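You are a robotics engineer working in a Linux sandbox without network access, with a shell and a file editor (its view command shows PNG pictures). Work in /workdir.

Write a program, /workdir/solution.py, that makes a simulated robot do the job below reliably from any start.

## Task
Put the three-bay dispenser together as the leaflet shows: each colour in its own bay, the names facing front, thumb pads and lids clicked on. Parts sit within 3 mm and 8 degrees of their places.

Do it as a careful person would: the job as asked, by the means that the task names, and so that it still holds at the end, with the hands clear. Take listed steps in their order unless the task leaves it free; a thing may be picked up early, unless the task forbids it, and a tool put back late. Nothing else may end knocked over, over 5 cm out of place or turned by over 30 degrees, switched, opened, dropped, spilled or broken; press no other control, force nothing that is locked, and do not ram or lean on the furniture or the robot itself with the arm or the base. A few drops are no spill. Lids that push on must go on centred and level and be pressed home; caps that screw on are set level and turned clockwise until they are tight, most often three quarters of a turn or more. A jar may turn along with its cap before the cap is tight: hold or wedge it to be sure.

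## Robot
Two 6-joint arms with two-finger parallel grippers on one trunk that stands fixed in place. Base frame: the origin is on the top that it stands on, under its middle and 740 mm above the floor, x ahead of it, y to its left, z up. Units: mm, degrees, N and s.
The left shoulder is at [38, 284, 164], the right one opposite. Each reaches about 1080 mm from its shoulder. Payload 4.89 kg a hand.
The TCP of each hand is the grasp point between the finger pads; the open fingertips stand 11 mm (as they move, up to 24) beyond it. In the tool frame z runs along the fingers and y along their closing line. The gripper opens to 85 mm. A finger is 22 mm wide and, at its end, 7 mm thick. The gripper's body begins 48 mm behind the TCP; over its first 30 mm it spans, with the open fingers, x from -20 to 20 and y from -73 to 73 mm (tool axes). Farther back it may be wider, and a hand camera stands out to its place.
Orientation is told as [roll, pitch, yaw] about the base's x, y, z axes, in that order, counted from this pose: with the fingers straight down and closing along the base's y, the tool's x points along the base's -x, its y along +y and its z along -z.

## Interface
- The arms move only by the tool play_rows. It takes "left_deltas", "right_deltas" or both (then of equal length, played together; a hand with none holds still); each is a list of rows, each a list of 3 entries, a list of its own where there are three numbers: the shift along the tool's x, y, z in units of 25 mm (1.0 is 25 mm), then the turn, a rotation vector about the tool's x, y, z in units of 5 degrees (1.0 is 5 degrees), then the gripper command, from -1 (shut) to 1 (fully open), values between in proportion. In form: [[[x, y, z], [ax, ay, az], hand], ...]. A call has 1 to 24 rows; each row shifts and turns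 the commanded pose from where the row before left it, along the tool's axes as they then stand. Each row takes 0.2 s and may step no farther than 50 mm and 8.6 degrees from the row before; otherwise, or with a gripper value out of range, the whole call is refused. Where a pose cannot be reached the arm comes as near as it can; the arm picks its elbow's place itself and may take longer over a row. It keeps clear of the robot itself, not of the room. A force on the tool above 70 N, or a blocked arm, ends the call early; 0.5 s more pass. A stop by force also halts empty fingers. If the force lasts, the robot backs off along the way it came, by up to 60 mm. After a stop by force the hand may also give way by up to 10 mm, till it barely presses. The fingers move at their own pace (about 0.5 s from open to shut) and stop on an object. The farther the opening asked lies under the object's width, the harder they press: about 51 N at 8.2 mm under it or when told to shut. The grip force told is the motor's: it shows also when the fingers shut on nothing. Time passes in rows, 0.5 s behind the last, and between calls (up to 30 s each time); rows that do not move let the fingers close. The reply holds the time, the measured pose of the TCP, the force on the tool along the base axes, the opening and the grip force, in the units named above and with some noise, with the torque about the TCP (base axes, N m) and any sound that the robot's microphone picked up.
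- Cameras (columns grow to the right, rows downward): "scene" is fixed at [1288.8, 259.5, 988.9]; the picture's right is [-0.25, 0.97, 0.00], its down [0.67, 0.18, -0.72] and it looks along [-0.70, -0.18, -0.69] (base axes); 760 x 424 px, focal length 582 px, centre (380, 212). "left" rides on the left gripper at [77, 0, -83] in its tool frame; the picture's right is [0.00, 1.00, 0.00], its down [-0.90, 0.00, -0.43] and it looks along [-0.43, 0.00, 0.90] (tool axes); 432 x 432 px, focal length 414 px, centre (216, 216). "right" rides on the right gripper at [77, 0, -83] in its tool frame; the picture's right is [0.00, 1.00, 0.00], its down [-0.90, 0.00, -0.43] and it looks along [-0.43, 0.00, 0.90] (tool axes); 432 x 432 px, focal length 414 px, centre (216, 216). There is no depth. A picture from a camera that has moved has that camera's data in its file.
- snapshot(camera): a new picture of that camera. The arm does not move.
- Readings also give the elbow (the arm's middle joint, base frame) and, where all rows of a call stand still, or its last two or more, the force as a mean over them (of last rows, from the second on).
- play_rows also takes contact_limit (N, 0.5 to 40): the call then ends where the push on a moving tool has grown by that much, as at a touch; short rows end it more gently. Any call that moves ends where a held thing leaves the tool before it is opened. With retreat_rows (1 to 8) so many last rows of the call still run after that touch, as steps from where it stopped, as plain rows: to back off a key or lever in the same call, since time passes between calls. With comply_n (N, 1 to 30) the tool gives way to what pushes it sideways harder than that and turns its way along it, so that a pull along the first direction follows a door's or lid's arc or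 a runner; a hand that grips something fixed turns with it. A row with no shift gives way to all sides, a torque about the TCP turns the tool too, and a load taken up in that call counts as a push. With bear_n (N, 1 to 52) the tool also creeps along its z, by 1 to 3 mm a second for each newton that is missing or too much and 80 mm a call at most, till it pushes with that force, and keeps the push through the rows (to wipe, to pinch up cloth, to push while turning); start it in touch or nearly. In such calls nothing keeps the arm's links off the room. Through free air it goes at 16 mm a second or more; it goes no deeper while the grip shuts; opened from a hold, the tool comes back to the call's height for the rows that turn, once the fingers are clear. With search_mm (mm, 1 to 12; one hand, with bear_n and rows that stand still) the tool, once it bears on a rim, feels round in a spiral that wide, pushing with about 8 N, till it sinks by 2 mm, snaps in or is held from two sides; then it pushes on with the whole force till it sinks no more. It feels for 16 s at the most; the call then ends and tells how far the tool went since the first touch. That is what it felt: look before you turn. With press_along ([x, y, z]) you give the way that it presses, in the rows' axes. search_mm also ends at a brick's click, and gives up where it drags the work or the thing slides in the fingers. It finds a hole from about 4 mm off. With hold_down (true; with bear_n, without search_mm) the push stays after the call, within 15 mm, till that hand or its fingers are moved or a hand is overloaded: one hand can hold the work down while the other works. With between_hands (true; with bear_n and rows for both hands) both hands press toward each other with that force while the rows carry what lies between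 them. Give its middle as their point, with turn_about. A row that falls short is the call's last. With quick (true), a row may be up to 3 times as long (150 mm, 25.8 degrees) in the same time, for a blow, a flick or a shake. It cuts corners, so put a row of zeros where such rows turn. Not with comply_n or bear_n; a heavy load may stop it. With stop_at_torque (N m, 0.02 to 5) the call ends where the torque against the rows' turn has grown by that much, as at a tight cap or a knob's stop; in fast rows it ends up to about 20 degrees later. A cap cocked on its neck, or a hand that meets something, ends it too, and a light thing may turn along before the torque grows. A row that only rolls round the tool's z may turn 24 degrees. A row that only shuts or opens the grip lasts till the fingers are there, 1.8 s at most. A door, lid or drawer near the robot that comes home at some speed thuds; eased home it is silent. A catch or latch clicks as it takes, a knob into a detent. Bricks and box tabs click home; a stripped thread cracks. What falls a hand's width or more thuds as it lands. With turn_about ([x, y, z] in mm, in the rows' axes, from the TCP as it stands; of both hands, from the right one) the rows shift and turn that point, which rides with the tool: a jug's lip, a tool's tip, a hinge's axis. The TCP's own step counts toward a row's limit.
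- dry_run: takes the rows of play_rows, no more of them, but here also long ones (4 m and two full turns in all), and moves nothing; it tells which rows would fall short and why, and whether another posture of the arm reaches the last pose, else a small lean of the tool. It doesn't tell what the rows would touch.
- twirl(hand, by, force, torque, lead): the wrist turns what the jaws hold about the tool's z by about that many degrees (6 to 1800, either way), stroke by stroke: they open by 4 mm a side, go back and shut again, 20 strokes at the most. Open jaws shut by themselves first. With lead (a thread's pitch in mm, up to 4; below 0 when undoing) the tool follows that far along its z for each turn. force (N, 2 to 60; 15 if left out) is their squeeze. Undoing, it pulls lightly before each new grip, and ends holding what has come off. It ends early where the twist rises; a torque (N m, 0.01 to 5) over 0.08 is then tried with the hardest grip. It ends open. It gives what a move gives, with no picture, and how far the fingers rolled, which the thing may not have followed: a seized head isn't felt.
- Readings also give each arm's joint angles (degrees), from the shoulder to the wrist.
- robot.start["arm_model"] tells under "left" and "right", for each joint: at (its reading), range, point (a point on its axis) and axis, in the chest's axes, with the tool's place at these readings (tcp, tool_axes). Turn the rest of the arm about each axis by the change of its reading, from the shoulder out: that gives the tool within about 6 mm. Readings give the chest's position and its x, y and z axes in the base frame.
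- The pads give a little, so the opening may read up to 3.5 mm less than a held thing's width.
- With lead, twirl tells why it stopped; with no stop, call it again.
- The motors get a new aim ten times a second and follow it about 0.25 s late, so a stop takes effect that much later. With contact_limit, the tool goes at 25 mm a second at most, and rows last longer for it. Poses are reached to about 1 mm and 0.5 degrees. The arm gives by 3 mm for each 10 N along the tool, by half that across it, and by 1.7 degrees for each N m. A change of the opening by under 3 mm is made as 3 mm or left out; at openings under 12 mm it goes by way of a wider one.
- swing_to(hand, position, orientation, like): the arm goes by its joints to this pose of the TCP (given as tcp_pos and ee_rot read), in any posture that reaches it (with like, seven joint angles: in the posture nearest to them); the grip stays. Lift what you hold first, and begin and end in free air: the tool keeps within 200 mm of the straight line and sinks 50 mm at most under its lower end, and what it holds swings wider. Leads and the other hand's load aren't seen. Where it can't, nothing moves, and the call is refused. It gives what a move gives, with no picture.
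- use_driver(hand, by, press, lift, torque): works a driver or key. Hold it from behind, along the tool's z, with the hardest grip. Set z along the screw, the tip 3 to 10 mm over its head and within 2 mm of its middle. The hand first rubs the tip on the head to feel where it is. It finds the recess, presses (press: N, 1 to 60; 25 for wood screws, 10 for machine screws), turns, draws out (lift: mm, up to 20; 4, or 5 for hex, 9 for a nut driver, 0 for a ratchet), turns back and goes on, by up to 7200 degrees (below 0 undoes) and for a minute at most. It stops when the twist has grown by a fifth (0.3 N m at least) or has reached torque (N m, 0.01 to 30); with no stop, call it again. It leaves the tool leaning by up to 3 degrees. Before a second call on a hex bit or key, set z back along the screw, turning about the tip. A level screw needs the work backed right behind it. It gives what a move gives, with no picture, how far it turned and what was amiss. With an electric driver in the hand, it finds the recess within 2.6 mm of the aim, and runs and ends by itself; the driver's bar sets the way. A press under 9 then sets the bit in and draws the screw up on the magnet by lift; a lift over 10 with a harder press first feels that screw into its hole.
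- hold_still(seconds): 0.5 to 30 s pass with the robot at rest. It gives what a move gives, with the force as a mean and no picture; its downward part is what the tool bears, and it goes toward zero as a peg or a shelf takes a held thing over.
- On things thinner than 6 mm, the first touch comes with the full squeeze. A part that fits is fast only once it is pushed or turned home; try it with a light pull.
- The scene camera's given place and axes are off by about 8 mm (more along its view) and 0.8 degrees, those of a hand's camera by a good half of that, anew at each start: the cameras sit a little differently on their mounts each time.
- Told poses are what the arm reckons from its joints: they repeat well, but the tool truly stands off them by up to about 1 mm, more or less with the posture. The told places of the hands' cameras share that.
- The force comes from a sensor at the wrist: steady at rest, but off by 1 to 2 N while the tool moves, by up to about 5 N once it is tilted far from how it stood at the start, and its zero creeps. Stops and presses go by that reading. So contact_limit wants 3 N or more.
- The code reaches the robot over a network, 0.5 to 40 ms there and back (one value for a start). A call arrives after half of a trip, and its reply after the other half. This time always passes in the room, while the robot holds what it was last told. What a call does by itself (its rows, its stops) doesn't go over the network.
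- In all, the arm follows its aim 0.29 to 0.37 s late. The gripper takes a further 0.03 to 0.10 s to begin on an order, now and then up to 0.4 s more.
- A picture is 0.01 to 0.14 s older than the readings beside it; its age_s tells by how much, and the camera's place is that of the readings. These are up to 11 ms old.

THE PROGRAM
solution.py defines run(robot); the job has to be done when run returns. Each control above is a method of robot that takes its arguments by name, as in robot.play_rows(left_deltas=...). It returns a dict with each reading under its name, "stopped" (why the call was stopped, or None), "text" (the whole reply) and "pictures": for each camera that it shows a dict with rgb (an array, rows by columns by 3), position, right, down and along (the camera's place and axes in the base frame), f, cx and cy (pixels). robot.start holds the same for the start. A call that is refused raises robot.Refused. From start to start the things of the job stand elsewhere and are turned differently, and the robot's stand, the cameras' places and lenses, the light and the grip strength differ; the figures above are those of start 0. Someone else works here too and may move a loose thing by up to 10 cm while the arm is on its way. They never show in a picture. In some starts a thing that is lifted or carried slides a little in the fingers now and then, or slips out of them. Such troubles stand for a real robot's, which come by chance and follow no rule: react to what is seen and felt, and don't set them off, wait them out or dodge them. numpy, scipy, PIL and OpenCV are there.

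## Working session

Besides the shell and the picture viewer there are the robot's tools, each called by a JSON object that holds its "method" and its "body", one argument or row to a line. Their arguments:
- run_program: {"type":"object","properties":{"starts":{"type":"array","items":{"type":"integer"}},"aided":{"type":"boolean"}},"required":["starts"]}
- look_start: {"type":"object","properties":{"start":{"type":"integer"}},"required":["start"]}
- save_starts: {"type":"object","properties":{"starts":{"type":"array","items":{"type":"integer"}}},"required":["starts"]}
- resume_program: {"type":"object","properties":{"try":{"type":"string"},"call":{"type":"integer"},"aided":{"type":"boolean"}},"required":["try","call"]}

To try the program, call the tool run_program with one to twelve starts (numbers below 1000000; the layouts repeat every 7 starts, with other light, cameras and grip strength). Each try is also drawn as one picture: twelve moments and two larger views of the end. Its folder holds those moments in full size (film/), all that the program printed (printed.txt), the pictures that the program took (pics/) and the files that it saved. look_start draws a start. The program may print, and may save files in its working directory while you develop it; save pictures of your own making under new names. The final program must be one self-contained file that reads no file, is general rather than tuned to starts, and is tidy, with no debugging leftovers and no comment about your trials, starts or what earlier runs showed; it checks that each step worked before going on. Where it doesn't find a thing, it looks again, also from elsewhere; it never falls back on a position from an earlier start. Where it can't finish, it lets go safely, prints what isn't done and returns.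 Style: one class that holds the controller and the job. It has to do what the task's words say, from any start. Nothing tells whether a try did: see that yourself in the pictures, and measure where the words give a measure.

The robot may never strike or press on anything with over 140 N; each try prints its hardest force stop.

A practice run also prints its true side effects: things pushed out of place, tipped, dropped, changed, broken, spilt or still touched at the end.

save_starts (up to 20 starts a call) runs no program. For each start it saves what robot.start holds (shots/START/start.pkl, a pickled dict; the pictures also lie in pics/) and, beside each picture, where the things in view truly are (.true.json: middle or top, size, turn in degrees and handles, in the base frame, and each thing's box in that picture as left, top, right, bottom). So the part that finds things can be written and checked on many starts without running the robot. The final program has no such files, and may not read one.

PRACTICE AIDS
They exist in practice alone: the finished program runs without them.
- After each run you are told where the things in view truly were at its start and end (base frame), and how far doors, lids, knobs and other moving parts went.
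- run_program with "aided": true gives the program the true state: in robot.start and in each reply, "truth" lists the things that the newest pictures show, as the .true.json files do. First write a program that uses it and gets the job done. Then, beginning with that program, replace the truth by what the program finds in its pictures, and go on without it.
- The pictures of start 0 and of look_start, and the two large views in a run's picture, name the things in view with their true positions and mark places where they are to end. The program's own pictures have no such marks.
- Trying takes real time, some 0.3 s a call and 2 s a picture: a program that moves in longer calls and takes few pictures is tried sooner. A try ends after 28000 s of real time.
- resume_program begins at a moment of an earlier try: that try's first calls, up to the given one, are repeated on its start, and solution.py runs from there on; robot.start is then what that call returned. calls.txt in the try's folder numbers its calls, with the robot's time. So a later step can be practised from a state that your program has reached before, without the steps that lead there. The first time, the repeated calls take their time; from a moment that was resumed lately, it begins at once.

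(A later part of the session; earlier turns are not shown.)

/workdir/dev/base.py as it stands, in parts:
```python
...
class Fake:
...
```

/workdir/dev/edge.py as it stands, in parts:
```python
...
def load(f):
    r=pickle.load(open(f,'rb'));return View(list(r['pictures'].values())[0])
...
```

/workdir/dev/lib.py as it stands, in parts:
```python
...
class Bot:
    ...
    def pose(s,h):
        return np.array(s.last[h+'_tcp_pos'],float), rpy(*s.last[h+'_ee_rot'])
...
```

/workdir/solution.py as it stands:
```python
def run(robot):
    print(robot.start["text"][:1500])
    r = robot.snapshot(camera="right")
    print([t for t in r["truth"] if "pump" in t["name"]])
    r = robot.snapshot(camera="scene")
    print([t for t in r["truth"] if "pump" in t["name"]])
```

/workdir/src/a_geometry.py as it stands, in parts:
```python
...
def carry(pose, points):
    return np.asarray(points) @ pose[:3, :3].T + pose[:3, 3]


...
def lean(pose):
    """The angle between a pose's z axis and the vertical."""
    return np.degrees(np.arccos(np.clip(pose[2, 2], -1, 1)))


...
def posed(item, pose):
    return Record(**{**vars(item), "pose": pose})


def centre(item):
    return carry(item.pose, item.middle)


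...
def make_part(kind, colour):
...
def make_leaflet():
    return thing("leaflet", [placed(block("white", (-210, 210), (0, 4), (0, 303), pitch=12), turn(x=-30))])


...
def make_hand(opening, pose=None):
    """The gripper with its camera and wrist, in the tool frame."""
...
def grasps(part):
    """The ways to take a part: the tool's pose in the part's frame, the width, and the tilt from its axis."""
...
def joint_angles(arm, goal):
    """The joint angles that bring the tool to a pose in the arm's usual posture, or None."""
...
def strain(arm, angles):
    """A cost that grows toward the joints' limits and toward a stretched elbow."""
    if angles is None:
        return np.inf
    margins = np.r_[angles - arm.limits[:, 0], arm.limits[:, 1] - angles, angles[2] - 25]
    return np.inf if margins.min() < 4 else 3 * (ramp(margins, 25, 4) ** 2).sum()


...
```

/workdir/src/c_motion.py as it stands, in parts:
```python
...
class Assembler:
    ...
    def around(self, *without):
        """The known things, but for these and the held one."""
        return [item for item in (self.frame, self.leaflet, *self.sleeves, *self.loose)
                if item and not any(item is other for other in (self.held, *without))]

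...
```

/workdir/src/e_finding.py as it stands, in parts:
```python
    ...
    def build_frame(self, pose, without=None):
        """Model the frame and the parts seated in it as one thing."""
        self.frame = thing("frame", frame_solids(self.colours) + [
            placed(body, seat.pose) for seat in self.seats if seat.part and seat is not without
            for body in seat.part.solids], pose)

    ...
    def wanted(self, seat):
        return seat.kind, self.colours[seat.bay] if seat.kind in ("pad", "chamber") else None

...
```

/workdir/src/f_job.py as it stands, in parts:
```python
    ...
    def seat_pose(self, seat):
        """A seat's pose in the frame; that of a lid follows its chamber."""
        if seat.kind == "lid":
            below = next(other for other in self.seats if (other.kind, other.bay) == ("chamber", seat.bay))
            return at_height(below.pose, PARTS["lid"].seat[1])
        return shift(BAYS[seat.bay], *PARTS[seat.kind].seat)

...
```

{"method": "resume_program", "body": {
  "try": "014_start0",
  "call": 103,
  "aided": true
}}

```text
start 0: the program ran to its end; ended at 142 s after 2 calls; force stops 0; side effects: dp pump rinse is still touched; picture: runs/015_start0/film.png
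truly, at the start (base frame, mm): dispenser frame middle [324.0, 20.0, 56.0], turned 55.0 degrees; dispenser pump middle [76.0, -207.0, 37.0], turned 48.0 degrees; shampoo chamber middle [601.0, 297.0, 54.0], turned 45.0 degrees; dispenser pump middle [119.0, -159.0, 37.0], turned 48.0 degrees; rinse chamber middle [474.0, 170.0, 54.0], turned 45.0 degrees; dispenser pump middle [163.0, -111.0, 37.0], turned 48.0 degrees; gel chamber middle [537.0, 233.0, 54.0], turned 45.0 degrees; chamber lid middle [544.0, 99.0, 17.0], turned 45.0 degrees; yellow thumb pad middle [197.0, -230.0, 13.0], turned 48.0 degrees; chamber lid middle [608.0, 163.0, 17.0], turned 45.0 degrees; pink thumb pad middle [241.0, -181.0, 13.0], turned 48.0 degrees; chamber lid middle [672.0, 226.0, 17.0], turned 45.0 degrees; teal thumb pad middle [153.0, -278.0, 13.0], turned 48.0 degrees; dispenser tray middle [573.0, 198.0, 6.0], turned 45.0 degrees; dispenser leaflet middle [189.0, 244.0, 133.0], turned 56.0 degrees
truly, at the end (base frame, mm): dispenser frame middle [324.0, 20.0, 56.0], turned 55.0 degrees; dispenser pump middle [76.0, -207.0, 37.0], turned 48.0 degrees; shampoo chamber middle [601.0, 297.0, 54.0], turned 45.0 degrees; dispenser pump middle [314.0, 28.0, 71.0], turned -49.0 degrees; rinse chamber middle [474.0, 170.0, 54.0], turned 45.0 degrees; dispenser pump middle [273.0, -29.0, 71.0], turned 44.0 degrees; gel chamber middle [537.0, 233.0, 54.0], turned 45.0 degrees; chamber lid middle [544.0, 99.0, 17.0], turned 45.0 degrees; yellow thumb pad middle [197.0, -230.0, 13.0], turned 48.0 degrees; chamber lid middle [608.0, 163.0, 17.0], turned 45.0 degrees; pink thumb pad middle [241.0, -181.0, 13.0], turned 48.0 degrees; chamber lid middle [672.0, 226.0, 17.0], turned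 45.0 degrees; teal thumb pad middle [153.0, -278.0, 13.0], turned 48.0 degrees; dispenser leaflet middle [189.0, 244.0, 133.0], turned 56.0 degrees; dispenser fittings tray middle [160.0, -196.0, 16.0], turned 48.0 degrees; dispenser tray middle [573.0, 198.0, 6.0], turned 45.0 degrees
t: 142.0
left_tcp_pos: [201.1, 261.3, 665.4]
left_ee_rot: [0.0, 0.0, -0.1]
left_ft_force: [0.5, 1.0, -0.1]
left_ft_torque: [-0.14, 0.05, 0.0]
left_gripper_width: 85.1
left_gripper_force: 0.1
left_joint angles: [9.2, -18.0, 0.0, 48.1, 30.0, 90.0, 9.1]
left_elbow: [-70.9, 433.9, 568.1]
right_tcp_pos: [316.7, 24.9, 118.2]
right_ee_rot: [0.5, 8.8, -34.8]
right_ft_force: [0.8, -1.8, 2.8]
right_ft_torque: [0.03, 0.06, 0.0]
right_gripper_width: 11.5
right_gripper_force: 51.1
right_joint angles: [40.6, 9.4, 0.0, 115.3, 123.0, 81.3, 75.3]
right_elbow: [108.0, -369.9, 583.0]
right joints allow a turn about the tool's z of: [100.0, -250.0]
chest position: [0.1, -0.2, 164.0]
chest axes: [[1.0, 0.0, 0.0], [0.0, 1.0, 0.0], [0.0, 0.0, 1.0]]
stopped in row 15 (right hand): the force on the tool changed by as much as was asked; the commanded pose now lies on the row's line, as far along as the tool got
[{'name': 'dispenser pump', 'centre': [76.0, -207.0, 37.0], 'size': [34.0, 34.0, 66.0], 'yaw': 48.0, 'tilt': 0, 'foot_top_z': [4.0, 70.0]}, {'name': 'dispenser pump', 'centre': [314.0, 28.0, 71.0], 'size': [34.0, 34.0, 66.0], 'yaw': -49.0, 'tilt': 1, 'foot_top_z': [38.0, 105.0]}, {'name': 'dispenser pump', 'centre': [273.0, -29.0, 71.0], 'size': [34.0, 34.0, 66.0], 'yaw': 44.0, 'tilt': 0, 'foot_top_z': [38.0, 104.0]}]
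[{'name': 'dispenser pump', 'centre': [76.0, -207.0, 37.0], 'size': [34.0, 34.0, 66.0], 'yaw': 48.0, 'tilt': 0, 'foot_top_z': [4.0, 70.0]}, {'name': 'dispenser pump', 'centre': [314.0, 28.0, 71.0], 'size': [34.0, 34.0, 66.0], 'yaw': -49.0, 'tilt': 1, 'foot_top_z': [38.0, 105.0]}, {'name': 'dispenser pump', 'centre': [273.0, -29.0, 71.0], 'size': [34.0, 34.0, 66.0], 'yaw': 44.0, 'tilt': 0, 'foot_top_z': [38.0, 104.0]}]
```

```bash
cd /workdir && cat > /tmp/sl.py <<'E'
import glob,re,numpy as np
for f in sorted(glob.glob('runs/*/log.txt')):
    L=open(f).read().split('\n'); n=0; out=[]
    for i,l in enumerate(L):
        if ' picked ' in l:
            n+=1; kind=l.split('picked')[1].split()[0]
            for m in L[i+1:i+8]:
                if 'follow[' in m and f'] {kind} ' in m:
                    v=re.search(r'moved \[([^\]]*)\] \[([^\]]*)\]',m)
                    if v:
                        a=np.array(v.group(1).split(),float); b=np.array(v.group(2).split(),float)
                        if np.abs(a).max()>1.6 or np.abs(b).max()>2.5 or 'False' in m: out.append(f"{kind} {a} {b} {'F' if 'False' in m else ''}")
                    break
    th=[l[:14].strip() for l in L if 'thud' in l or 'left the tool' in l]
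    print(f.split('/')[1],n,out,th[:3])
E
python3 /tmp/sl.py | cut -c1-260
```

```text
010_start0 0 [] []
010_start1 0 [] []
010_start10 0 [] []
010_start11 0 [] []
010_start12 0 [] []
010_start2 0 [] []
010_start4 0 [] []
010_start5 0 [] []
010_start6 0 [] []
010_start7 0 [] []
010_start8 0 [] ['lift', 'NOTE rinse STO']
010_start9 0 [] ['lift', 'NOTE rinse STO']
011_start0 12 ['pad [-1.1  0.9 -3.7] [ 0.1 -0.  -0. ] '] ['775.2 #567']
011_start2 10 [] []
012_start0 12 ['pad [-0.4 -0.   3. ] [0.1 0.  0. ] '] []
012_start1 12 [] []
012_start2 13 ['pad [ 0.2 -0.7 -2.2] [-0.8  0.4  0. ] '] []
012_start3 10 ['pump [ 1.4 -0.6 -1.8] [-0.2  0.4 -0. ] ', 'chamber [ 0.2  1.7 -0.8] [-0.4 -0.5 -0.9] '] []
012_start4 10 [] []
012_start5 10 [] []
012_start6 12 [] []
013_start13 12 [] []
013_start3 12 [] []
013_start4 12 ['lid [-1.7 -1.7 -0.9] [-0.   0.2  0.1] '] []
013_start5 12 [] []
013_start7 12 [] []
013_start8 13 ['pump [-0.2  1.7 -1. ] [-1.  -0.2  0. ] ', 'pad [0. 0. 0.] [-0. -0.  0.] F', 'chamber [ 0.8  1.5 -3.9] [-0.2 -0.8 -0.7] '] []
013_start9 12 ['pad [-0.3  1.   2.4] [ 0.4 -0.2 -0. ] ', 'chamber [ 0.4  0.1 -5.3] [0.2 0.2 0.1] ', 'lid [-0.2  0.  -2.8] [ 0.   0.2 -0.2] '] []
014_start0 3 [] []
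014_start1 14 [] ['529.9 #458']
014_start2 16 ['chamber [ 1.7 -0.1 -1.1] [ 1.9 -0.2 -0.4] ', 'lid [ 1.8  1.1 -2.2] [ 0.1 -3.5 -0.1] '] []
014_start3 14 ['pad [ 1.4 -0.8 -2.2] [-0.3  0.1  0. ] '] []
014_start4 11 [] ['591.6 #504']
014_start5 10 [] []
014_start6 15 [] ['559.2 #479']
014_start8 9 ['pump [-0.9  0.3 -4.5] [-1.1  1.1 -0. ] '] []
```

```bash
cd /workdir && grep -n -B7 -A6 "above 70\|force on the tool rose\|70 N" runs/012_start3/log.txt | cut -c1-300 | head -40; grep -n "! play" runs/012_start3/log.txt | grep -v "changed by as much" | cut -c1-250; grep -n "band=" runs/012_start3/solution.py | head -2; grep -B6 -A3 "thud\|left the tool" runs/010_start8/log.txt runs/010_start9/log.txt runs/011_start0/log.txt | cut -c1-260 | head -60
```

```text
24-  65.5 #30  examined pump None ['65/70', '64/69'] at [179.4 -56.4  35.3] err [-0.6  0.6 -1.7] lean 0.0/0 yaw 0.8/56.0
25-  65.5 #32  plan 12 ('w', 33.4, 'tilt', 0, 'yaw -89 -> -42', 'lean 0', '[313.6  29.1  38. ]')
26-  71.1 #35   follow[9] pump True 64/70 moved [1.3 0.1 0. ] [0. 0. 0.] at [180.7 -56.3  35.3] err [ 0.7  0.7 -1.7] lean 0.0/0 yaw 0.8/56.0
27-  76.8 #40   follow[10] pump True 58/70 moved [-0.2  0.2 -0.1] [ 0.  0. -0.] at [180.5 -56.   35.2] err [ 0.5  1.  -1.8] lean 0.0/0 yaw 0.8/56.0
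28-  83.2 #45  picked pump w 33.2 hold [-0.2  0.  66. ]
29-  86.7 #48   follow[11] pump True 33/58 moved [ 1.1 -0.  -1. ] [0.2 0.5 0. ] at [314.5  28.9 121. ] err [-0.5  0.9 -3. ] lean 0.4/0 yaw 48.2/103.0
30-  86.7 #48   follow[11] frame True 102/115 moved [ 0.8  0.7 -0. ] [-0.  -0.   0.1] at [370.7  73.3  56. ] err [-0.3  0.3  0. ] lean 0.0/0 yaw 48.2/49.0
31:  93.3 #51    ! play_rows stopped in row 1 (right hand): the force on the tool passed its limit at 70 N (the readings are from after the None [-0.2, 0.0, 1.3]
32-  94.2 #52   push 8 -> -0.5 click False -0.5:2(1,-3) -0.5:1(-1,1) -0.6:-1(-0,1) xy [ 0.1 -0.3]
33-  96.7 #55   follow[12] frame True 91/105 moved [-0.3  0.1 -0. ] [-0.  -0.  -0.1] at [370.4  73.4  56. ] err [ 0.4  0.4 -0. ] lean 0.0/0 yaw 48.0/48.0
34-  96.7 #55   follow[12] pump True 56/61 moved [-0.7  0.9 -0.5] [0.3 0.1 0. ] at [313.7  30.6  70.5] err [-1.3  1.6 -0.5] lean 0.3/0 yaw 48.2/104.0
35-  96.7 #55 ===== pump 1 cpu 30
36-  99.4 #58   look[13] pump heading -30 elev 66
37-  99.4 #58   rank 2 best 58 rival -99 hollow [0.0] at [ 142.9 -110.    35.6] err [-1.1  1.  -1.4] lean 0.0/0 yaw 0.0/56.0
31:  93.3 #51    ! play_rows stopped in row 1 (right hand): the force on the tool passed its limit at 70 N (the readings are from after the None [-0.2, 0.0, 1.3]
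98: 281.8 #220    ! play_rows  snap [-6.1, -2.8, 28.5]
119: 331.7 #269    ! play_rows  snap [-4.2, -4.8, 26.2]
143: 392.5 #328    ! play_rows  snap [-2.2, -4.0, 31.2]
207: 549.6 #469    ! play_rows  snap [-1.8, -0.8, 16.3]
188:    "pump": Record(seat=(HOLE_Y, 38), spins=ROUND, grips=[(33.4, a) for a in ROUND], band=(43, 54), lead=42,
190:    "pad": Record(seat=(STUD_Y, 76.5), spins=ROUND, grips=[(30, a) for a in ROUND], band=(3.5, 16), lead=11,
runs/010_start8/log.txt-up             t=149.7 p=[417.3, -11.3, 165.7] rot=[0.4, 20.0, -53.9] cmd=[417.5, -10.9, 165.4] F=[0.4, -0.4, 0.7] T=[0.01, -0.01, -0.02] w=42.4 g=0.2 stop=None {}
runs/010_start8/log.txt-{'name': 'teal thumb pad', 'centre': [413.0, -4.0, 85.0], 'size': [30.0, 30.0, 17.0], 'yaw': -64.0, 'tilt': 0, 'foot_top_z': [76.0, 93.0]}
runs/010_start8/log.txt-===== rinse
runs/010_start8/log.txt-at part        t=157.6 p=[473.7, 169.4, 99.1] rot=[0.0, 0.2, 44.9] cmd=[474.0, 170.0, 99.4] F=[-0.2, -0.6, 0.9] T=[0.08, -0.05, -0.01] w=66.4 g=0.1 stop=None {}
runs/010_start8/log.txt-shut           t=159.2 p=[473.6, 169.3, 99.2] rot=[0.0, 0.2, 44.9] cmd=[474.0, 170.0, 99.4] F=[-0.1, -0.9, 0.7] T=[0.06, 0.0, -0.03] w=50.0 g=50.9 stop=None {}
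runs/010_start8/log.txt-grasp [-0.9  0.2 45.2]
runs/010_start8/log.txt:lift           t=160.5 p=[473.9, 169.7, 245.8] rot=[-0.4, 0.2, 44.9] cmd=[474.0, 170.0, 310.0] F=[-0.3, -1.1, -0.4] T=[0.15, -0.04, -0.02] w=0.0 g=36.6 stop=stopped in row 5 (right hand): the held thing left the tool; the commanded pose
runs/010_start8/log.txt-above [ -5.9 -10.5 191.9] 47.0 0
runs/010_start8/log.txt:NOTE rinse STOP 160.5 [473.9, 169.7, 245.8] stopped in row 5 (right hand): the held thing left the tool; the commanded pose is now the measured one None
runs/010_start8/log.txt-NOTE [([486.0, 165.0, 54.0], 47.0, 0)]
runs/010_start8/log.txt-===== gel
runs/010_start8/log.txt-at part        t=171.0 p=[532.9, 229.5, 98.4] rot=[0.0, -14.8, 44.9] cmd=[533.1, 229.1, 98.7] F=[-0.9, -1.1, -0.8] T=[0.17, -0.13, 0.01] w=66.4 g=0.1 stop=None {}
--
runs/010_start9/log.txt-up             t=160.4 p=[419.7, -6.0, 161.6] rot=[0.0, 19.7, -66.0] cmd=[420.7, -6.2, 161.5] F=[0.1, 0.5, -0.7] T=[-0.02, 0.02, -0.02] w=41.9 g=0.0 stop=None {}
runs/010_start9/log.txt-{'name': 'teal thumb pad', 'centre': [417.0, 1.0, 86.0], 'size': [30.0, 30.0, 17.0], 'yaw': -95.0, 'tilt': 0, 'foot_top_z': [77.0, 94.0]}
runs/010_start9/log.txt-===== rinse
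runs/010_start9/log.txt-at part        t=168.9 p=[480.3, 159.0, 99.4] rot=[-0.2, -0.2, 46.2] cmd=[481.0, 159.0, 99.4] F=[0.4, 0.1, 0.6] T=[-0.01, 0.09, 0.01] w=66.1 g=0.0 stop=None {}
runs/010_start9/log.txt-shut           t=170.7 p=[480.1, 158.9, 99.4] rot=[-0.2, -0.2, 46.2] cmd=[481.0, 159.0, 99.4] F=[0.0, -0.2, 0.9] T=[-0.03, 0.05, 0.01] w=50.0 g=49.5 stop=None {}
runs/010_start9/log.txt-grasp [-0.5 -0.4 45.4]
runs/010_start9/log.txt:lift           t=172.4 p=[479.4, 158.9, 307.1] rot=[-0.3, 0.1, 46.2] cmd=[481.0, 159.0, 310.0] F=[0.4, 0.4, -0.4] T=[-0.06, 0.05, -0.03] w=0.0 g=35.6 stop=stopped in row 6 (right hand): the held thing left the tool; the commanded pose i
runs/010_start9/log.txt-above [ -4.5 100.  275.6] 39.0 97
runs/010_start9/log.txt:NOTE rinse STOP 172.4 [479.4, 158.9, 307.1] stopped in row 6 (right hand): the held thing left the tool; the commanded pose is now the measured one thud
runs/010_start9/log.txt-NOTE [([411.0, 230.0, 31.0], 39.0, 97)]
runs/010_start9/log.txt-===== gel
runs/010_start9/log.txt-at part        t=183.7 p=[540.5, 219.0, 99.0] rot=[-0.1, -14.8, 46.2] cmd=[540.2, 219.0, 98.7] F=[1.0, 0.3, -0.4] T=[-0.05, 0.12, 0.04] w=66.4 g=0.0 stop=None {}
--
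runs/011_start0/log.txt- 756.2 #553   rank 5 best 306 rival 261 hollow [1.0, 1.0] at [537.3 232.7  54.8] err [ 0.3 -0.3  0.8] lean 0.0/0 yaw 44.7/45.0
runs/011_start0/log.txt- 756.2 #553  examined chamber teal ['143/143', '119/125'] at [537.3 232.7  54.8] err [ 0.3 -0.3  0.8] lean 0.0/0 yaw 44.7/45.0
runs/011_start0/log.txt- 756.2 #555  plan 1 ('w', 50.5, 'tilt', 0, 'yaw 45 -> 54', 'lean 0', '[353.2  84.6  92. ]')
runs/011_start0/log.txt- 763.4 #558   follow[106] chamber True 114/114 moved [-0.5  1.1 -0. ] [-0.   0.   0.3] at [536.8 233.8  54.8] err [-0.2  0.8  0.8] lean 0.0/0 yaw 44.9/45.0
runs/011_start0/log.txt- 767.0 #561   follow[107] chamber True 97/98 moved [ 0.1  0.1 -0.2] [-0.  0. -0.] at [536.9 233.9  54.6] err [-0.1  0.9  0.6] lean 0.0/0 yaw 44.9/45.0
runs/011_start0/log.txt- 773.2 #566  picked chamber w 50.0 hold [-1.1  0.  93.2]
runs/011_start0/log.txt: 775.2 #567    ! play_rows stopped in row 8 (right hand): the held thing left the tool; the commanded pose is now the measured one thud [0.7, 0.1, -0.8]
runs/011_start0/log.txt- 775.2 #567 SETBACK RuntimeError('the chamber slipped out of the fingers') ['insert', 'travel', 'travel', 'move', 'play', 'play']
```

```bash
cd /workdir && cat dev/base.py dev/t4.py; ls shots | head -30; grep -A12 "no way to take" runs/014_start5/log.txt | sed -n 14,75p | cut -c1-200 | grep -v "    lid"
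```

```text
import sys,pickle,glob,time,json,os
os.environ['OMP_NUM_THREADS']='1'
exec(''.join(open(f).read() for f in sorted(glob.glob('/workdir/src/[a-f]_*.py'))))
np.set_printoptions(suppress=True,linewidth=220,precision=2)
COL={'shampoo':'yellow','rinse':'pink','gel':'teal'}
def true_thing(t):
    n=t['name']
    if n=='dispenser frame': th=thing('frame',frame_solids(COLOURS))
    elif n=='dispenser pump': th=make_part('pump',None)
    elif 'thumb' in n: th=make_part('pad',n.split()[0])
    elif n=='chamber lid': th=make_part('lid',None)
    elif n.endswith('chamber'): th=make_part('chamber',COL[n.split()[0]])
    else: return None
    z=t['centre'][2]-th.middle[2]
    if abs(z-4)<.7: z=4
    th.pose=shift(*t['centre'][:2],z)@turn(z=t['yaw']); th.tilt=t['tilt']; return th
def tool(pos,rot): return tool_pose({'r_tcp_pos':pos,'r_ee_rot':rot},'r')
class Fake:
    Refused=KeyError
    def __init__(s,n): s.start=pickle.load(open(f'/workdir/shots/{n}/start.pkl','rb'))
def draw(S,view,items,s=1.0):
    im=cv2.resize(np.asarray(view.picture['rgb']),None,fx=s,fy=s,interpolation=cv2.INTER_CUBIC)
    for it in items:
        o=S.outline(view,it,S.in_sight(view,it))
        off,ok=S.find_edges(o,2.5)
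        for p,d,k in zip(o.pixels,off,ok):
            cv2.circle(im,tuple(np.round(((p+.5)*s-.5)*16).astype(int)),18,((0,255,0) if abs(d)<1.8 else (255,0,0)) if k else (0,0,255),-1,cv2.LINE_AA,4)
    return im[::-1,::-1] if im.shape[0]==im.shape[1] else im
def sheet(ims,cols,f='/tmp/m.png'):
    ims=list(ims)
    while len(ims)%cols: ims.append(ims[0]*0)
    cv2.imwrite(f,np.vstack([np.hstack(ims[i:i+cols]) for i in range(0,len(ims),cols)])[...,::-1])
# replay examine ranks offline: t4.py run kind colour n1 n2 ..
exec(open('/workdir/dev/base.py').read())
run=sys.argv[1]; d=pickle.load(open(f'/workdir/runs/{run}/data.pkl','rb')); ns=list(map(int,sys.argv[4:]))
S=Assembler(Fake(int(run.split('start')[1])%7)); sh=d[ns[-1]]; S.mount_error=sh['mount_error']; S.gains=sh['gains']
views=[make_view(d[n]['picture'],make_hand(d[n]['width'],d[n]['tool']),S.gains) for n in ns]
part=make_part(sys.argv[2],None if sys.argv[3]=='-' else sys.argv[3]); m=[m for m in sh['marks'] if m[0]==part.kind][-1]
part.pose=shift(*carry(m[2],part.middle)[:2],3); S.loose=[part]
t=time.time(); r=S.rank(part,[part.pose],views); print(time.time()-t)
for c in r[:5]: print(round(c.likeness),np.array(c.supports),centre(c),round(lean(c.pose),1))
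up=[c for c in r if lean(c.pose)<1][0]; S.loose=[]
def crop(im,v,it):
    p=S.project(v,centre(it)); x,y=(int(3*(431-q)) for q in p); return cv2.copyMakeBorder(im,200,200,200,200,0)[y:y+400,x:x+400]
sheet([crop(draw(S,v,[it],3),v,it) for it in (up,r[0]) for v in views],len(views))
0
1
10
11
12
13
2
3
4
5
6
7
8
9
--
 639.7 #528 SETBACK RuntimeError('there is no way to take the chamber') ['turn_over']
 650.4 #540 frame True (['0/0', '0/0', '0/0', '0/0'], 'at [351.3  48.7  56. ] err [ 1.3 -0.3  0. ] lean 0.0/0 yaw 56.9/57.0', ('yellow', 'pink', 'teal'), (array([ 1.4, -0.9,  5.3]), array([ 0.3, -0. ,
 650.4 #540 parts True 3 leaflet [153.2  87.2]
 650.4 #540     chamber yellow ['0/0', '33/33', '116/116'] at [570.5 355.7  32.2] err [ 0.5 -0.3 -0.8] lean 85.5/85 yaw -121.3/-121.0
 650.4 #540 ===== chamber 0 cpu 116
 660.2 #544   look[86] chamber heading 59 elev 52
 660.2 #544   rank 4 best 116 rival 116 sup [1.] at [570.8 355.9  31.6] err [ 0.8 -0.1 -1.4] lean 85.5/85 yaw -121.2/-121.0
 667.4 #548   look[87] chamber heading -120 elev 80
 667.4 #548   rank 6 best 229 rival 229 sup [1. 1.] at [570.7 355.6  32. ] err [ 0.7 -0.4 -1. ] lean 94.5/85 yaw 58.8/-121.0
 674.6 #552   look[88] chamber heading 29 elev 52
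--
 688.1 #559 SETBACK RuntimeError('there is no way to take the chamber') ['turn_over']
 698.9 #571 frame True (['0/0', '0/0', '0/0', '0/0'], 'at [351.3  48.7  56. ] err [ 1.3 -0.3  0. ] lean 0.0/0 yaw 56.9/57.0', ('yellow', 'pink', 'teal'), (array([ 1.4, -0.9,  5.3]), array([ 0.3, -0. ,
 698.9 #571 parts True 3 leaflet [153.2  87.2]
 698.9 #571     chamber yellow ['0/0', '34/34', '116/116'] at [571.1 355.3  32. ] err [ 1.1 -0.7 -1. ] lean 94.5/85 yaw 58.9/-121.0
 698.9 #571 ===== chamber 0 cpu 131
 708.3 #575   look[93] chamber heading 59 elev 52
 708.3 #575   rank 4 best 116 rival 116 sup [1.] at [571.  355.3  32.3] err [ 1.  -0.7 -0.7] lean 94.5/85 yaw 58.8/-121.0
 715.8 #579   look[94] chamber heading -120 elev 80
 715.8 #579   rank 6 best 229 rival 225 sup [1. 1.] at [570.9 355.4  32.2] err [ 0.9 -0.6 -0.8] lean 94.5/85 yaw 58.8/-121.0
 723.4 #583   look[95] chamber heading 29 elev 52
--
 737.3 #590 SETBACK RuntimeError('there is no way to take the chamber') ['turn_over']
 750.5 #606 frame True (['0/0', '0/0', '0/0', '0/0'], 'at [351.3  48.7  56. ] err [ 1.3 -0.3  0. ] lean 0.0/0 yaw 56.9/57.0', ('yellow', 'pink', 'teal'), (array([ 1.4, -0.9,  5.3]), array([ 0.3, -0. ,
 750.5 #606 parts True 4 leaflet [153.2  87.2]
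 750.5 #606     chamber yellow ['0/0', '32/32', '116/116', '110/116'] at [571.  355.4  32. ] err [ 1.  -0.6 -1. ] lean 94.5/85 yaw 58.8/-121.0
 750.5 #606 ===== chamber 0 cpu 150
 763.0 #610   look[101] chamber heading 59 elev 52
 763.0 #610   rank 4 best 116 rival 116 sup [1.] at [571.1 355.1  32.3] err [ 1.1 -0.9 -0.7] lean 94.5/85 yaw 58.8/-121.0
 770.5 #614   look[102] chamber heading -121 elev 80
 770.5 #614   rank 6 best 229 rival 229 sup [1. 1.] at [571.  355.2  32.3] err [ 1.  -0.8 -0.7] lean 94.5/85 yaw 58.9/-121.0
 780.0 #619   look[103] chamber heading 90 elev 52
--
 793.4 #626 SETBACK RuntimeError('there is no way to take the chamber') ['turn_over']
 806.8 #642 frame True (['0/0', '0/0', '0/0', '0/0'], 'at [351.3  48.7  56. ] err [ 1.3 -0.3  0. ] lean 0.0/0 yaw 56.9/57.0', ('yellow', 'pink', 'teal'), (array([ 1.4, -0.9,  5.3]), array([ 0.3, -0. ,
 806.8 #642 parts True 4 leaflet [153.2  87.2]
 806.8 #642     chamber yellow ['0/0', '36/36', '116/116', '109/116'] at [570.9 355.2  32.2] err [ 0.9 -0.8 -0.8] lean 94.5/85 yaw 58.9/-121.0
 806.8 #642 ===== chamber 0 cpu 169
 820.5 #646   look[109] chamber heading 59 elev 52
 820.5 #646   rank 4 best 116 rival 116 sup [1.] at [570.8 355.3  32.2] err [ 0.8 -0.7 -0.8] lean 94.5/85 yaw 58.8/-121.0
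 828.1 #650   look[110] chamber heading -120 elev 80
 828.1 #650   rank 6 best 231 rival 229 sup [1. 1.] at [570.9 355.4  32.1] err [ 0.9 -0.6 -0.9] lean 94.5/85 yaw 58.9/-121.0
 835.8 #654   look[111] chamber heading 29 elev 52
--
 849.4 #661 SETBACK RuntimeError('there is no way to take the chamber') ['turn_over']
 865.6 #681 frame True (['0/0', '0/0', '0/0', '0/0'], 'at [351.3  48.7  56. ] err [ 1.3 -0.3  0. ] lean 0.0/0 yaw 56.9/57.0', ('yellow', 'pink', 'teal'), (array([ 1.4, -0.9,  5.3]), array([ 0.3, -0. ,
 865.6 #681 parts True 5 leaflet [153.2  87.2]
 865.6 #681     chamber yellow ['0/0', '35/35', '116/116', '110/116', '44/44'] at [570.9 355.3  32.1] err [ 0.9 -0.7 -0.9] lean 94.5/85 yaw 58.8/-121.0
```

```bash
cd /workdir && cat > dev/t5.py <<'E'
# offline plan replay: t5.py run shot
exec(open('/workdir/dev/base.py').read())
run=sys.argv[1]; d=pickle.load(open(f'/workdir/runs/{run}/data.pkl','rb')); n=int(sys.argv[2])
S=Assembler(Fake(int(run.split('start')[1])%7)); sh=d[n]; S.colours=COLOURS
S.passable=lambda poses: True
S.tool=sh['tool']
for k,c,p in sh['around']:
    if k=='frame': fp=p
    elif k=='leaflet': S.leaflet=posed(make_leaflet(),p)
    elif k=='sleeve': pass
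    else: S.loose.append(posed(make_part(k,c),p))
m=sh['marks'][-1]
part=[p for p in S.loose if (p.kind,p.colour)==(m[0],m[1])][0]
for s in S.seats:
    if s.kind!='lid' and not any((p.kind,p.colour)==S.wanted(s) for p in S.loose): s.part=make_part(*S.wanted(s)); s.pose=S.seat_pose(s)
S.build_frame(fp)
print(centre(part),lean(part.pose)); print(part.pose)
S.hands={w+e:make_hand(w+e).points for w,_ in PARTS[part.kind].grips for e in (0,16)}; S.efforts={}
for g in grasps(part):
    tool=part.pose@g.pose; t=lean(tool@FINGERS_DOWN)
    if t>62: continue
    pts=carry(tool,np.vstack([S.hands[g.width+e] for e in (0,16)]))
    a=joint_angles(S.arm,tool)
    print(g.width,g.tilt,'tilt %.0f'%t,'dir',tool[:3,2],'room',[ (o.kind,round(gap(pts+4*UP,[o],15),1)) for o in S.around(part) if gap(pts+4*UP,[o],15)<15],'low %.1f'%(pts[:,2].min()-carry(part.pose,part.corners)[:,2].min()),a is not None and a.round(),'%.1f'%strain(S.arm,a))
E
python3 dev/t5.py 014_start5 88; python3 dev/t5.py 014_start4 79
```

```text
Traceback (most recent call last):
  File "/workdir/dev/t5.py", line 13, in <module>
    part=[p for p in S.loose if (p.kind,p.colour)==(m[0],m[1])][0]
         ~~~~~~~~~~~~~~~~~~~~~~~~~~~~~~~~~~~~~~~~~~~~~~~~~~~~~~^^^
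IndexError: list index out of range
Traceback (most recent call last):
  File "/workdir/dev/t5.py", line 13, in <module>
    part=[p for p in S.loose if (p.kind,p.colour)==(m[0],m[1])][0]
         ~~~~~~~~~~~~~~~~~~~~~~~~~~~~~~~~~~~~~~~~~~~~~~~~~~~~~~^^^
IndexError: list index out of range
```

```bash
cd /workdir && sed -i "s/^m=sh\['marks'\]\[-1\]/m=[m for m in sh['marks'] if m[0]!='frame'][-1]/; s/^part=\[p for p in S.loose.*/part=posed(make_part(m[0],m[1]),m[2]); S.loose=[p for p in S.loose if (p.kind,p.colour)!=(m[0],m[1])]+[part]/" dev/t5.py; python3 dev/t5.py 014_start5 88; python3 dev/t5.py 014_start4 79
```

```text
[571.07 355.3   31.98] 94.48057993463242
[[  0.52   0.07   0.85 528.43]
 [  0.86  -0.04  -0.52 381.11]
 [  0.     1.    -0.08  35.99]
 [  0.     0.     0.     1.  ]]
58.6 40 tilt 54 dir [-0.7   0.42 -0.58] room [] low -0.6 False inf
58.6 50 tilt 44 dir [-0.6   0.36 -0.71] room [] low 9.8 False inf
58.6 60 tilt 34 dir [-0.48  0.29 -0.82] room [] low 9.0 False inf
58.6 75 tilt 19 dir [-0.28  0.17 -0.94] room [] low 20.5 False inf
58.6 90 tilt 4 dir [-0.07  0.04 -1.  ] room [] low 23.0 False inf
58.6 105 tilt 11 dir [ 0.16 -0.09 -0.98] room [] low 21.9 False inf
58.6 120 tilt 26 dir [ 0.37 -0.22 -0.9 ] room [] low 15.4 False inf
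58.6 135 tilt 41 dir [ 0.56 -0.34 -0.76] room [] low 15.8 False inf
58.6 150 tilt 56 dir [ 0.71 -0.43 -0.57] room [] low 15.9 False inf
58.6 -60 tilt 34 dir [-0.48  0.29 -0.82] room [] low 9.0 False inf
58.6 -50 tilt 44 dir [-0.6   0.36 -0.71] room [] low 9.8 False inf
58.6 -40 tilt 54 dir [-0.7   0.42 -0.58] room [] low 10.1 False inf
58.6 210 tilt 56 dir [ 0.71 -0.43 -0.57] room [] low 2.6 False inf
58.6 225 tilt 41 dir [ 0.56 -0.34 -0.76] room [] low 15.8 False inf
58.6 240 tilt 26 dir [ 0.37 -0.22 -0.9 ] room [] low 15.4 False inf
58.6 255 tilt 11 dir [ 0.16 -0.09 -0.98] room [] low 21.9 False inf
58.6 270 tilt 4 dir [-0.07  0.04 -1.  ] room [] low 23.0 False inf
58.6 285 tilt 19 dir [-0.28  0.17 -0.94] room [] low 20.5 False inf
[366.77 214.86  28.51] 90.00024243905821
[[ -0.     0.56  -0.83 408.21]
 [ -0.     0.83   0.56 186.89]
 [  1.     0.    -0.    28.51]
 [  0.     0.     0.     1.  ]]
50.5 30 tilt 60 dir [ 0.72 -0.49 -0.5 ] room [('leaflet', np.float64(-1.9))] low -9.1 [ 73.  55.  66.  94. 146. 122.] 0.0
50.5 40 tilt 50 dir [ 0.63 -0.43 -0.64] room [('leaflet', np.float64(-2.0))] low 13.3 [ 71.  52.  70. 104. 138. 113.] 0.0
50.5 50 tilt 40 dir [ 0.53 -0.36 -0.77] room [('leaflet', np.float64(-2.0))] low 13.1 [ 69.  48.  74. 111. 129. 107.] 0.0
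50.5 60 tilt 30 dir [ 0.41 -0.28 -0.87] room [('leaflet', np.float64(-1.5))] low 12.5 [ 66.  45.  77. 116. 119. 102.] 0.0
50.5 75 tilt 15 dir [ 0.21 -0.15 -0.97] room [('frame', np.float64(-3.1)), ('leaflet', np.float64(-2.0))] low 21.6 [ 59.  40.  82. 122. 105.  93.] 0.0
50.5 90 tilt 0 dir [ 0.  0. -1.] room [('frame', np.float64(-5.5))] low 24.2 [ 53.  38.  85. 123.  90.  87.] 0.0
50.5 105 tilt 15 dir [-0.21  0.15 -0.97] room [('frame', np.float64(-16.3))] low 21.6 [ 48.  38.  86. 122.  75.  82.] 0.0
50.5 120 tilt 30 dir [-0.41  0.28 -0.87] room [('frame', np.float64(-9.9))] low 12.5 [ 40.  40.  86. 117.  61.  72.] 0.0
50.5 135 tilt 45 dir [-0.59  0.4  -0.71] room [('frame', np.float64(-4.4))] low 13.2 [ 36.  43.  85. 108.  48.  63.] 0.0
50.5 150 tilt 60 dir [-0.72  0.49 -0.5 ] room [('frame', np.float64(-3.9))] low 13.6 [33. 47. 81. 94. 37. 49.] 0.0
50.5 -60 tilt 30 dir [ 0.41 -0.28 -0.87] room [('leaflet', np.float64(-1.5))] low 12.5 [ 66.  45.  77. 116. 119. -78.] 0.0
50.5 -50 tilt 40 dir [ 0.53 -0.36 -0.77] room [('leaflet', np.float64(-2.0))] low 13.1 [ 69.  48.  74. 111. 129. -73.] 0.0
50.5 -40 tilt 50 dir [ 0.63 -0.43 -0.64] room [('leaflet', np.float64(-2.0))] low 13.3 [ 71.  52.  70. 104. 138. -67.] 0.0
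50.5 -30 tilt 60 dir [ 0.72 -0.49 -0.5 ] room [('leaflet', np.float64(-1.9))] low 13.6 [ 73.  55.  66.  94. 146. -58.] 0.0
50.5 210 tilt 60 dir [-0.72  0.49 -0.5 ] room [('frame', np.float64(-3.9))] low -9.1 [  33.   47.   81.   94.   37. -131.] 0.0
50.5 225 tilt 45 dir [-0.59  0.4  -0.71] room [('frame', np.float64(-4.4))] low 13.2 [  36.   43.   85.  108.   48. -117.] 0.0
50.5 240 tilt 30 dir [-0.41  0.28 -0.87] room [('frame', np.float64(-9.9))] low 12.5 [  40.   40.   86.  117.   61. -108.] 0.0
50.5 255 tilt 15 dir [-0.21  0.15 -0.97] room [('frame', np.float64(-16.3))] low 21.6 [ 48.  38.  86. 122.  75. -98.] 0.0
50.5 270 tilt 0 dir [ 0.  0. -1.] room [('frame', np.float64(-5.5))] low 24.2 [ 53.  38.  85. 123.  90. -93.] 0.0
50.5 285 tilt 15 dir [ 0.21 -0.15 -0.97] room [('frame', np.float64(-3.1))] low 21.6 [ 59.  40.  82. 122. 105. -87.] 0.0
```

```bash
cd /workdir && sed -n 158,166p runs/014_start3/log.txt | cut -c1-200; echo ...; sed -n 212,300p runs/014_start3/log.txt | grep -v "dry:\|follow\|push\|! play" | cut -c1-200; echo; grep -n "lid" runs/014_start6/log.txt | tail -22 | cut -c1-200; grep "push 22\|snap" runs/014_start6/log.txt | tail -7 | cut -c1-250
```

```text
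 472.5 #400  picked chamber w 50.0 hold [ 0.3  0.  93.5]
 476.9 #403 DROP chamber 2 10 [459.7 258.8  55. ]
 476.9 #403 SETBACK RuntimeError('DROPPED chamber') ['insert']
 488.5 #417 frame True (['15/105', '27/80'], 'at [371.2  73.6  56. ] err [ 0.2  0.6 -0. ] lean 0.0/0 yaw 48.4/49.0', ('yellow', 'pink', 'teal'), (array([4.3, 0.2, 8.6]), array([-0.1, -0.3,  0.3])))
 488.5 #417 parts True 3 leaflet [280.7 194.9]
 488.5 #417     chamber pink ['0/0', '103/126', '118/124'] at [458.7 256.9  53. ] err [-0.3  0.9 -1. ] lean 0.0/0 yaw 43.0/43.0
 488.5 #417     chamber teal ['0/0', '38/42', '99/109'] at [527.  320.7  53. ] err [ 1.   0.7 -1. ] lean 0.0/0 yaw 43.4/44.0
 488.5 #417     chamber yellow ['0/0', '34/75', '82/114'] at [620.5 237.6  32.2] err [-0.5  4.6 -9.8] lean 90.0/79 yaw 138.0/-45.0
 488.5 #417     lid None ['0/0', '67/67', '53/66'] at [540.9 168.2  15.5] err [ 0.9 -0.8 -1.5] lean 0.0/0 yaw 45.0/45.0
...
 641.6 #532 ===== lid 0 cpu 95
 641.6 #532  examined lid None ['0/0', '0/0'] at [338.  -14.2  15.5] err [-202.  -183.2   -1.5] lean 0.0/0 yaw 49.3/45.0
 641.6 #532 SETBACK RuntimeError('there is no place from which to look at the lid') ['examine', 'examine', 'look_closely', 'look_closely']
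 652.8 #546 frame True (['43/70', '28/66'], 'at [368.9  72.7  56. ] err [-2.1 -0.3 -0. ] lean 0.0/0 yaw 48.2/49.0', ('yellow', 'pink', 'teal'), (array([4.3, 0.2, 8.6]), array([-0.1, -0.3,  0.3])))
 652.8 #546 parts True 3 leaflet [280.7 194.9]
 652.8 #546     lid None ['0/0', '67/67', '52/66'] at [540.9 168.2  15.5] err [ 0.9 -0.8 -1.5] lean 0.0/0 yaw 45.0/45.0
 652.8 #546     lid None ['32/38', '34/38', '0/0'] at [338.  -14.2  15.5] err [-202.  -183.2   -1.5] lean 0.0/0 yaw 49.3/45.0
 652.8 #546     lid None ['0/0', '0/0', '59/67'] at [675.6 331.5  15.5] err [ 0.6 -1.5 -1.5] lean 0.0/0 yaw 44.8/44.0
 652.8 #546 ===== lid 1 cpu 100
 660.9 #550   look[81] lid heading 109 elev 52
 660.9 #550   rank 4 best 0 rival 0 sup [0.5] at [335.8 -13.3  16. ] err [-204.2 -182.3   -1. ] lean 0.0/0 yaw 47.9/45.0
 663.5 #554   look[82] lid heading 108 elev 52
 663.5 #554   rank 6 best 1 rival 0 sup [0.5 0.5] at [330.2 -14.3  16.9] err [-209.8 -183.3   -0.1] lean 0.0/0 yaw 137.8/45.0
 666.6 #558   look[83] lid heading 108 elev 52
 666.6 #558   rank 6 best 5 rival 3 sup [0.5 0.5 0.5] at [337.  -16.7  22.2] err [-203.  -185.7    5.2] lean 0.0/0 yaw 47.8/45.0
 670.5 #562   look[84] lid heading 138 elev 52
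 670.5 #562   rank 6 best 11 rival 0 sup [0.5 0.5 0.5 0.6] at [330.1 -13.8  15.9] err [-209.9 -182.8   -1.1] lean 0.0/0 yaw 138.0/45.0
 670.5 #562  examined lid None ['31/62', '30/63', '31/60', '17/57'] at [330.1 -13.8  15.9] err [-209.9 -182.8   -1.1] lean 0.0/0 yaw 138.0/45.0
 670.5 #562 SETBACK RuntimeError('the lid could not be made out where it was expected') ['examine', 'examine']
 683.6 #576 frame True (['80/169', '94/168', '80/163', '56/136'], 'at [368.9  72.7  56. ] err [-2.1 -0.3 -0. ] lean 0.0/0 yaw 48.2/49.0', ('yellow', 'pink', 'teal'), (array([4.3, 0.2, 8.6]), array([-0
 683.6 #576 parts True 3 leaflet [280.7 194.9]
 683.6 #576     lid None ['0/0', '67/67', '57/66'] at [540.9 168.2  15.5] err [ 0.9 -0.8 -1.5] lean 0.0/0 yaw 45.0/45.0
 683.6 #576     lid None ['0/0', '0/0', '58/58'] at [675.6 331.5  15.5] err [ 0.6 -1.5 -1.5] lean 0.0/0 yaw 44.8/44.0
 683.6 #576     lid None ['0/0', '28/28', '44/59'] at [669.2 269.1  15.5] err [ 3.2  0.1 -5.5] lean 0.0/12 yaw 102.2/98.0
 683.6 #576 ===== lid 2 cpu 108
 692.3 #580   look[88] lid heading 135 elev 52
 692.3 #580   rank 4 best 79 rival 29 sup [1.] at [538.4 169.8  17.1] err [-1.6  0.8  0.1] lean 0.0/0 yaw 45.0/45.0
 697.1 #584   look[89] lid heading 46 elev 66
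 697.1 #584   rank 6 best 145 rival 6 sup [1. 1.] at [538.5 170.   17.3] err [-1.5  1.   0.3] lean 0.0/0 yaw 45.0/45.0
 697.1 #584  examined lid None ['77/79', '66/66'] at [538.5 170.   17.3] err [-1.5  1.   0.3] lean 0.0/0 yaw 45.0/45.0
 697.1 #586  plan 2 ('w', 14, 'tilt', 0, 'yaw 45 -> 48', 'lean 0', '[405.6 133.4 185. ]')
 712.9 #600  picked lid w 14.0 hold [-0.2  0.  36.8]
 729.1 #616 ===== lid 0 cpu 111
 732.9 #620   look[94] lid heading 12 elev 52
 732.9 #620   rank 4 best 48 rival 32 sup [1.] at [665.  270.1  22.5] err [-1.   1.1  1.5] lean 11.4/12 yaw 98.4/98.0
 737.8 #624   look[95] lid heading 98 elev 52
 737.8 #624   rank 5 best 123 rival 15 sup [1. 1.] at [664.7 269.8  22.5] err [-1.3  0.8  1.5] lean 11.4/12 yaw 98.2/98.0
 737.8 #624  examined lid None ['58/60', '58/67'] at [664.7 269.8  22.5] err [-1.3  0.8  1.5] lean 11.4/12 yaw 98.2/98.0
 737.8 #626  plan 2 ('w', 14, 'tilt', -10, 'yaw 99 -> 48', 'lean 0', '[312.3  30.5 185. ]')
 752.7 #640  picked lid w 14.0 hold [ 4.4  0.  38.1]
 771.3 #658 ===== lid 1 cpu 114
 775.9 #662   look[100] lid heading 45 elev 52
 775.9 #662   rank 4 best 66 rival 10 sup [1.] at [673.5 334.7  17.1] err [-0.5  1.7  0.1] lean 0.0/0 yaw 43.1/43.0
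 775.9 #662  examined lid None ['66/66'] at [673.5 334.7  17.1] err [-0.5  1.7  0.1] lean 0.0/0 yaw 43.1/43.0
 775.9 #662 SETBACK RuntimeError('there is no place from which to look at the lid') ['examine', 'examine', 'look_closely', 'look_closely']
 788.8 #679 frame True (['0/0'], 'at [369.9  72.6  56. ] err [-1.1 -0.4  0. ] lean 0.0/0 yaw 48.1/49.0', ('yellow', 'pink', 'teal'), (array([4.3, 0.2, 8.6]), array([-0.1, -0.3,  0.3])))
 788.8 #679 parts True 3 leaflet [280.7 194.9]
 788.8 #679     lid None ['0/0', '67/67', '68/68'] at [674.5 332.5  15.5] err [ 0.5 -0.5 -1.5] lean 0.0/0 yaw 43.5/43.0
 788.8 #679 ===== lid 1 cpu 119
 797.6 #683   look[104] lid heading 44 elev 52
 797.6 #683   rank 4 best 67 rival 8 sup [1.] at [673.2 334.6  17.1] err [-0.8  1.6  0.1] lean 0.0/0 yaw 43.2/43.0
 797.6 #683  examined lid None ['67/67'] at [673.2 334.6  17.1] err [-0.8  1.6  0.1] lean 0.0/0 yaw 43.2/43.0
 797.6 #683 SETBACK RuntimeError('there is no place from which to look at the lid') ['examine', 'examine', 'look_closely', 'look_closely']
 810.4 #700 frame True (['0/0'], 'at [369.9  72.6  56. ] err [-1.1 -0.4  0. ] lean 0.0/0 yaw 48.1/49.0', ('yellow', 'pink', 'teal'), (array([4.3, 0.2, 8.6]), array([-0.1, -0.3,  0.3])))
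 810.4 #700 parts True 3 leaflet [280.7 194.9]
 810.4 #700     lid None ['0/0', '67/67', '68/68'] at [674.9 332.4  15.5] err [ 0.9 -0.6 -1.5] lean 0.0/0 yaw 43.1/43.0
 810.4 #700 ===== lid 1 cpu 126
 819.7 #704   look[108] lid heading 44 elev 52
 819.7 #704   rank 4 best 67 rival -4 sup [1.] at [673.2 334.4  16.7] err [-0.8  1.4 -0.3] lean 0.0/0 yaw 43.2/43.0

243: 737.2 #596   follow[87] lid True 42/42 moved [ 0.   0.2 -0.1] [-0.   0.   0.2] at [544.6  99.3  16.8] err [-0.4  0.3 -0.2] lean 0.0/0 yaw 44.7/45.0
244: 740.0 #598  picked lid w 14.0 hold [ 0.3  0.  36.4]
245: 744.5 #602   follow[88] lid True 52/54 moved [ 0.1  0.4 -0.2] [ 0.1 -0.1 -0.2] at [286.1 -52.5 223.2] err [0.1 0.5 0.2] lean 0.4/0 yaw 44.0/44.0
251: 754.2 #611   follow[89] lid True 58/58 moved [-0.5 -0.5  0.5] [ 0.   0.  -0.2] at [284.6 -54.9 198. ] err [-0.4  0.1  0. ] lean 0.0/0 yaw 43.8/44.0
252: 754.2 #611 ===== lid 1 cpu 107
253: 758.8 #615   look[90] lid heading 127 elev 52
255: 766.0 #619   look[91] lid heading -53 elev 52
257: 766.0 #619  examined lid None ['79/79', '79/79'] at [610.6 159.3  17.1] err [0.6 0.3 0.1] lean 0.0/0 yaw 36.5/37.0
259: 771.6 #625   follow[92] lid True 52/52 moved [-0.1  0.3 -0. ] [0.  0.  0.1] at [610.5 159.6  17.1] err [0.5 0.6 0.1] lean 0.0/0 yaw 36.6/37.0
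260: 777.4 #630   follow[93] lid True 42/42 moved [-0.1 -0.1 -0.1] [ 0.  0. -0.] at [610.4 159.5  17. ] err [ 0.4  0.5 -0. ] lean 0.0/0 yaw 36.6/37.0
261: 783.4 #635  picked lid w 14.0 hold [-0.4  0.  37.1]
262: 787.7 #639   follow[94] lid True 52/54 moved [ 0.1  0.5 -0.4] [ 0.1 -0.1 -0.3] at [335.2  -5.9 223.5] err [0.2 0.1 0.5] lean 0.1/0 yaw 43.7/44.0
268: 802.1 #653   follow[95] lid True 56/56 moved [0.9 1.  1.2] [ 0.   0.  -0.5] at [335.4  -4.9 198.7] err [ 0.4  1.1 -0.3] lean 0.1/0 yaw 43.4/44.0
269: 802.1 #653 ===== lid 2 cpu 110
270: 806.5 #657   look[96] lid heading 45 elev 52
272: 813.0 #661   look[97] lid heading -106 elev 80
274: 813.0 #661  examined lid None ['66/66', '66/66'] at [672.2 226.1  16.6] err [ 0.2  0.1 -0.4] lean 0.0/0 yaw 44.6/45.0
276: 820.0 #667   follow[98] lid True 60/60 moved [-0.2  0.4  0.1] [ 0.   0.  -0.1] at [672.  226.5  16.7] err [ 0.   0.5 -0.3] lean 0.0/0 yaw 44.6/45.0
277: 824.6 #671   follow[99] lid True 46/46 moved [ 0.2 -0.2  0. ] [ 0. -0. -0.] at [672.3 226.3  16.7] err [ 0.3  0.3 -0.3] lean 0.0/0 yaw 44.5/45.0
278: 830.5 #676  picked lid w 14.0 hold [ 4.   0.  38.6]
279: 834.9 #680   follow[100] lid True 59/60 moved [-0.2  0.4 -0.1] [ 0.1 -0.1 -0.1] at [384.4  44.2 223.1] err [0.4 0.2 0.1] lean 0.3/0 yaw 44.8/45.0
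285: 844.5 #689   follow[101] lid True 66/68 moved [ 0.1 -0.1  0.4] [ 0.   0.2 -0.1] at [384.3  44.1 197.8] err [ 0.3  0.1 -0.2] lean 0.2/0 yaw 44.8/45.0
 383.8 #328    ! play_rows  snap [-5.5, -2.0, 33.5]
 750.7 #607    ! play_rows  snap [-0.7, -0.6, 11.3]
 751.6 #608   push 22 -> 0.2 click True 1.5:1(0,0) 1.4:6(0,-0) 0.2:11(-1,-1) 0.3:0(0,0) xy [-0.2  0.2]
 799.5 #650   push 22 -> 0.9 click False 1.6:1(0,0) 1.5:5(0,-0) 1.3:12(0,-0) 1.2:14(-0,-1) 1.0:18(-0,-0) 1.0:18(-0,-1) 0.9:21(-1,-0) 1.4:1(0,-0) xy [0.4 1. ]
 800.6 #651    ! play_rows  snap [0.0, 0.2, 0.3]
 841.0 #685    ! play_rows  snap [0.1, -0.1, 13.5]
 841.9 #686   push 22 -> 0.2 click True 1.5:1(0,-1) 1.3:5(0,-0) 1.2:11(-0,-1) 0.2:13(-0,-1) 0.3:1(-0,-1) xy [-0.1  0.3]
```

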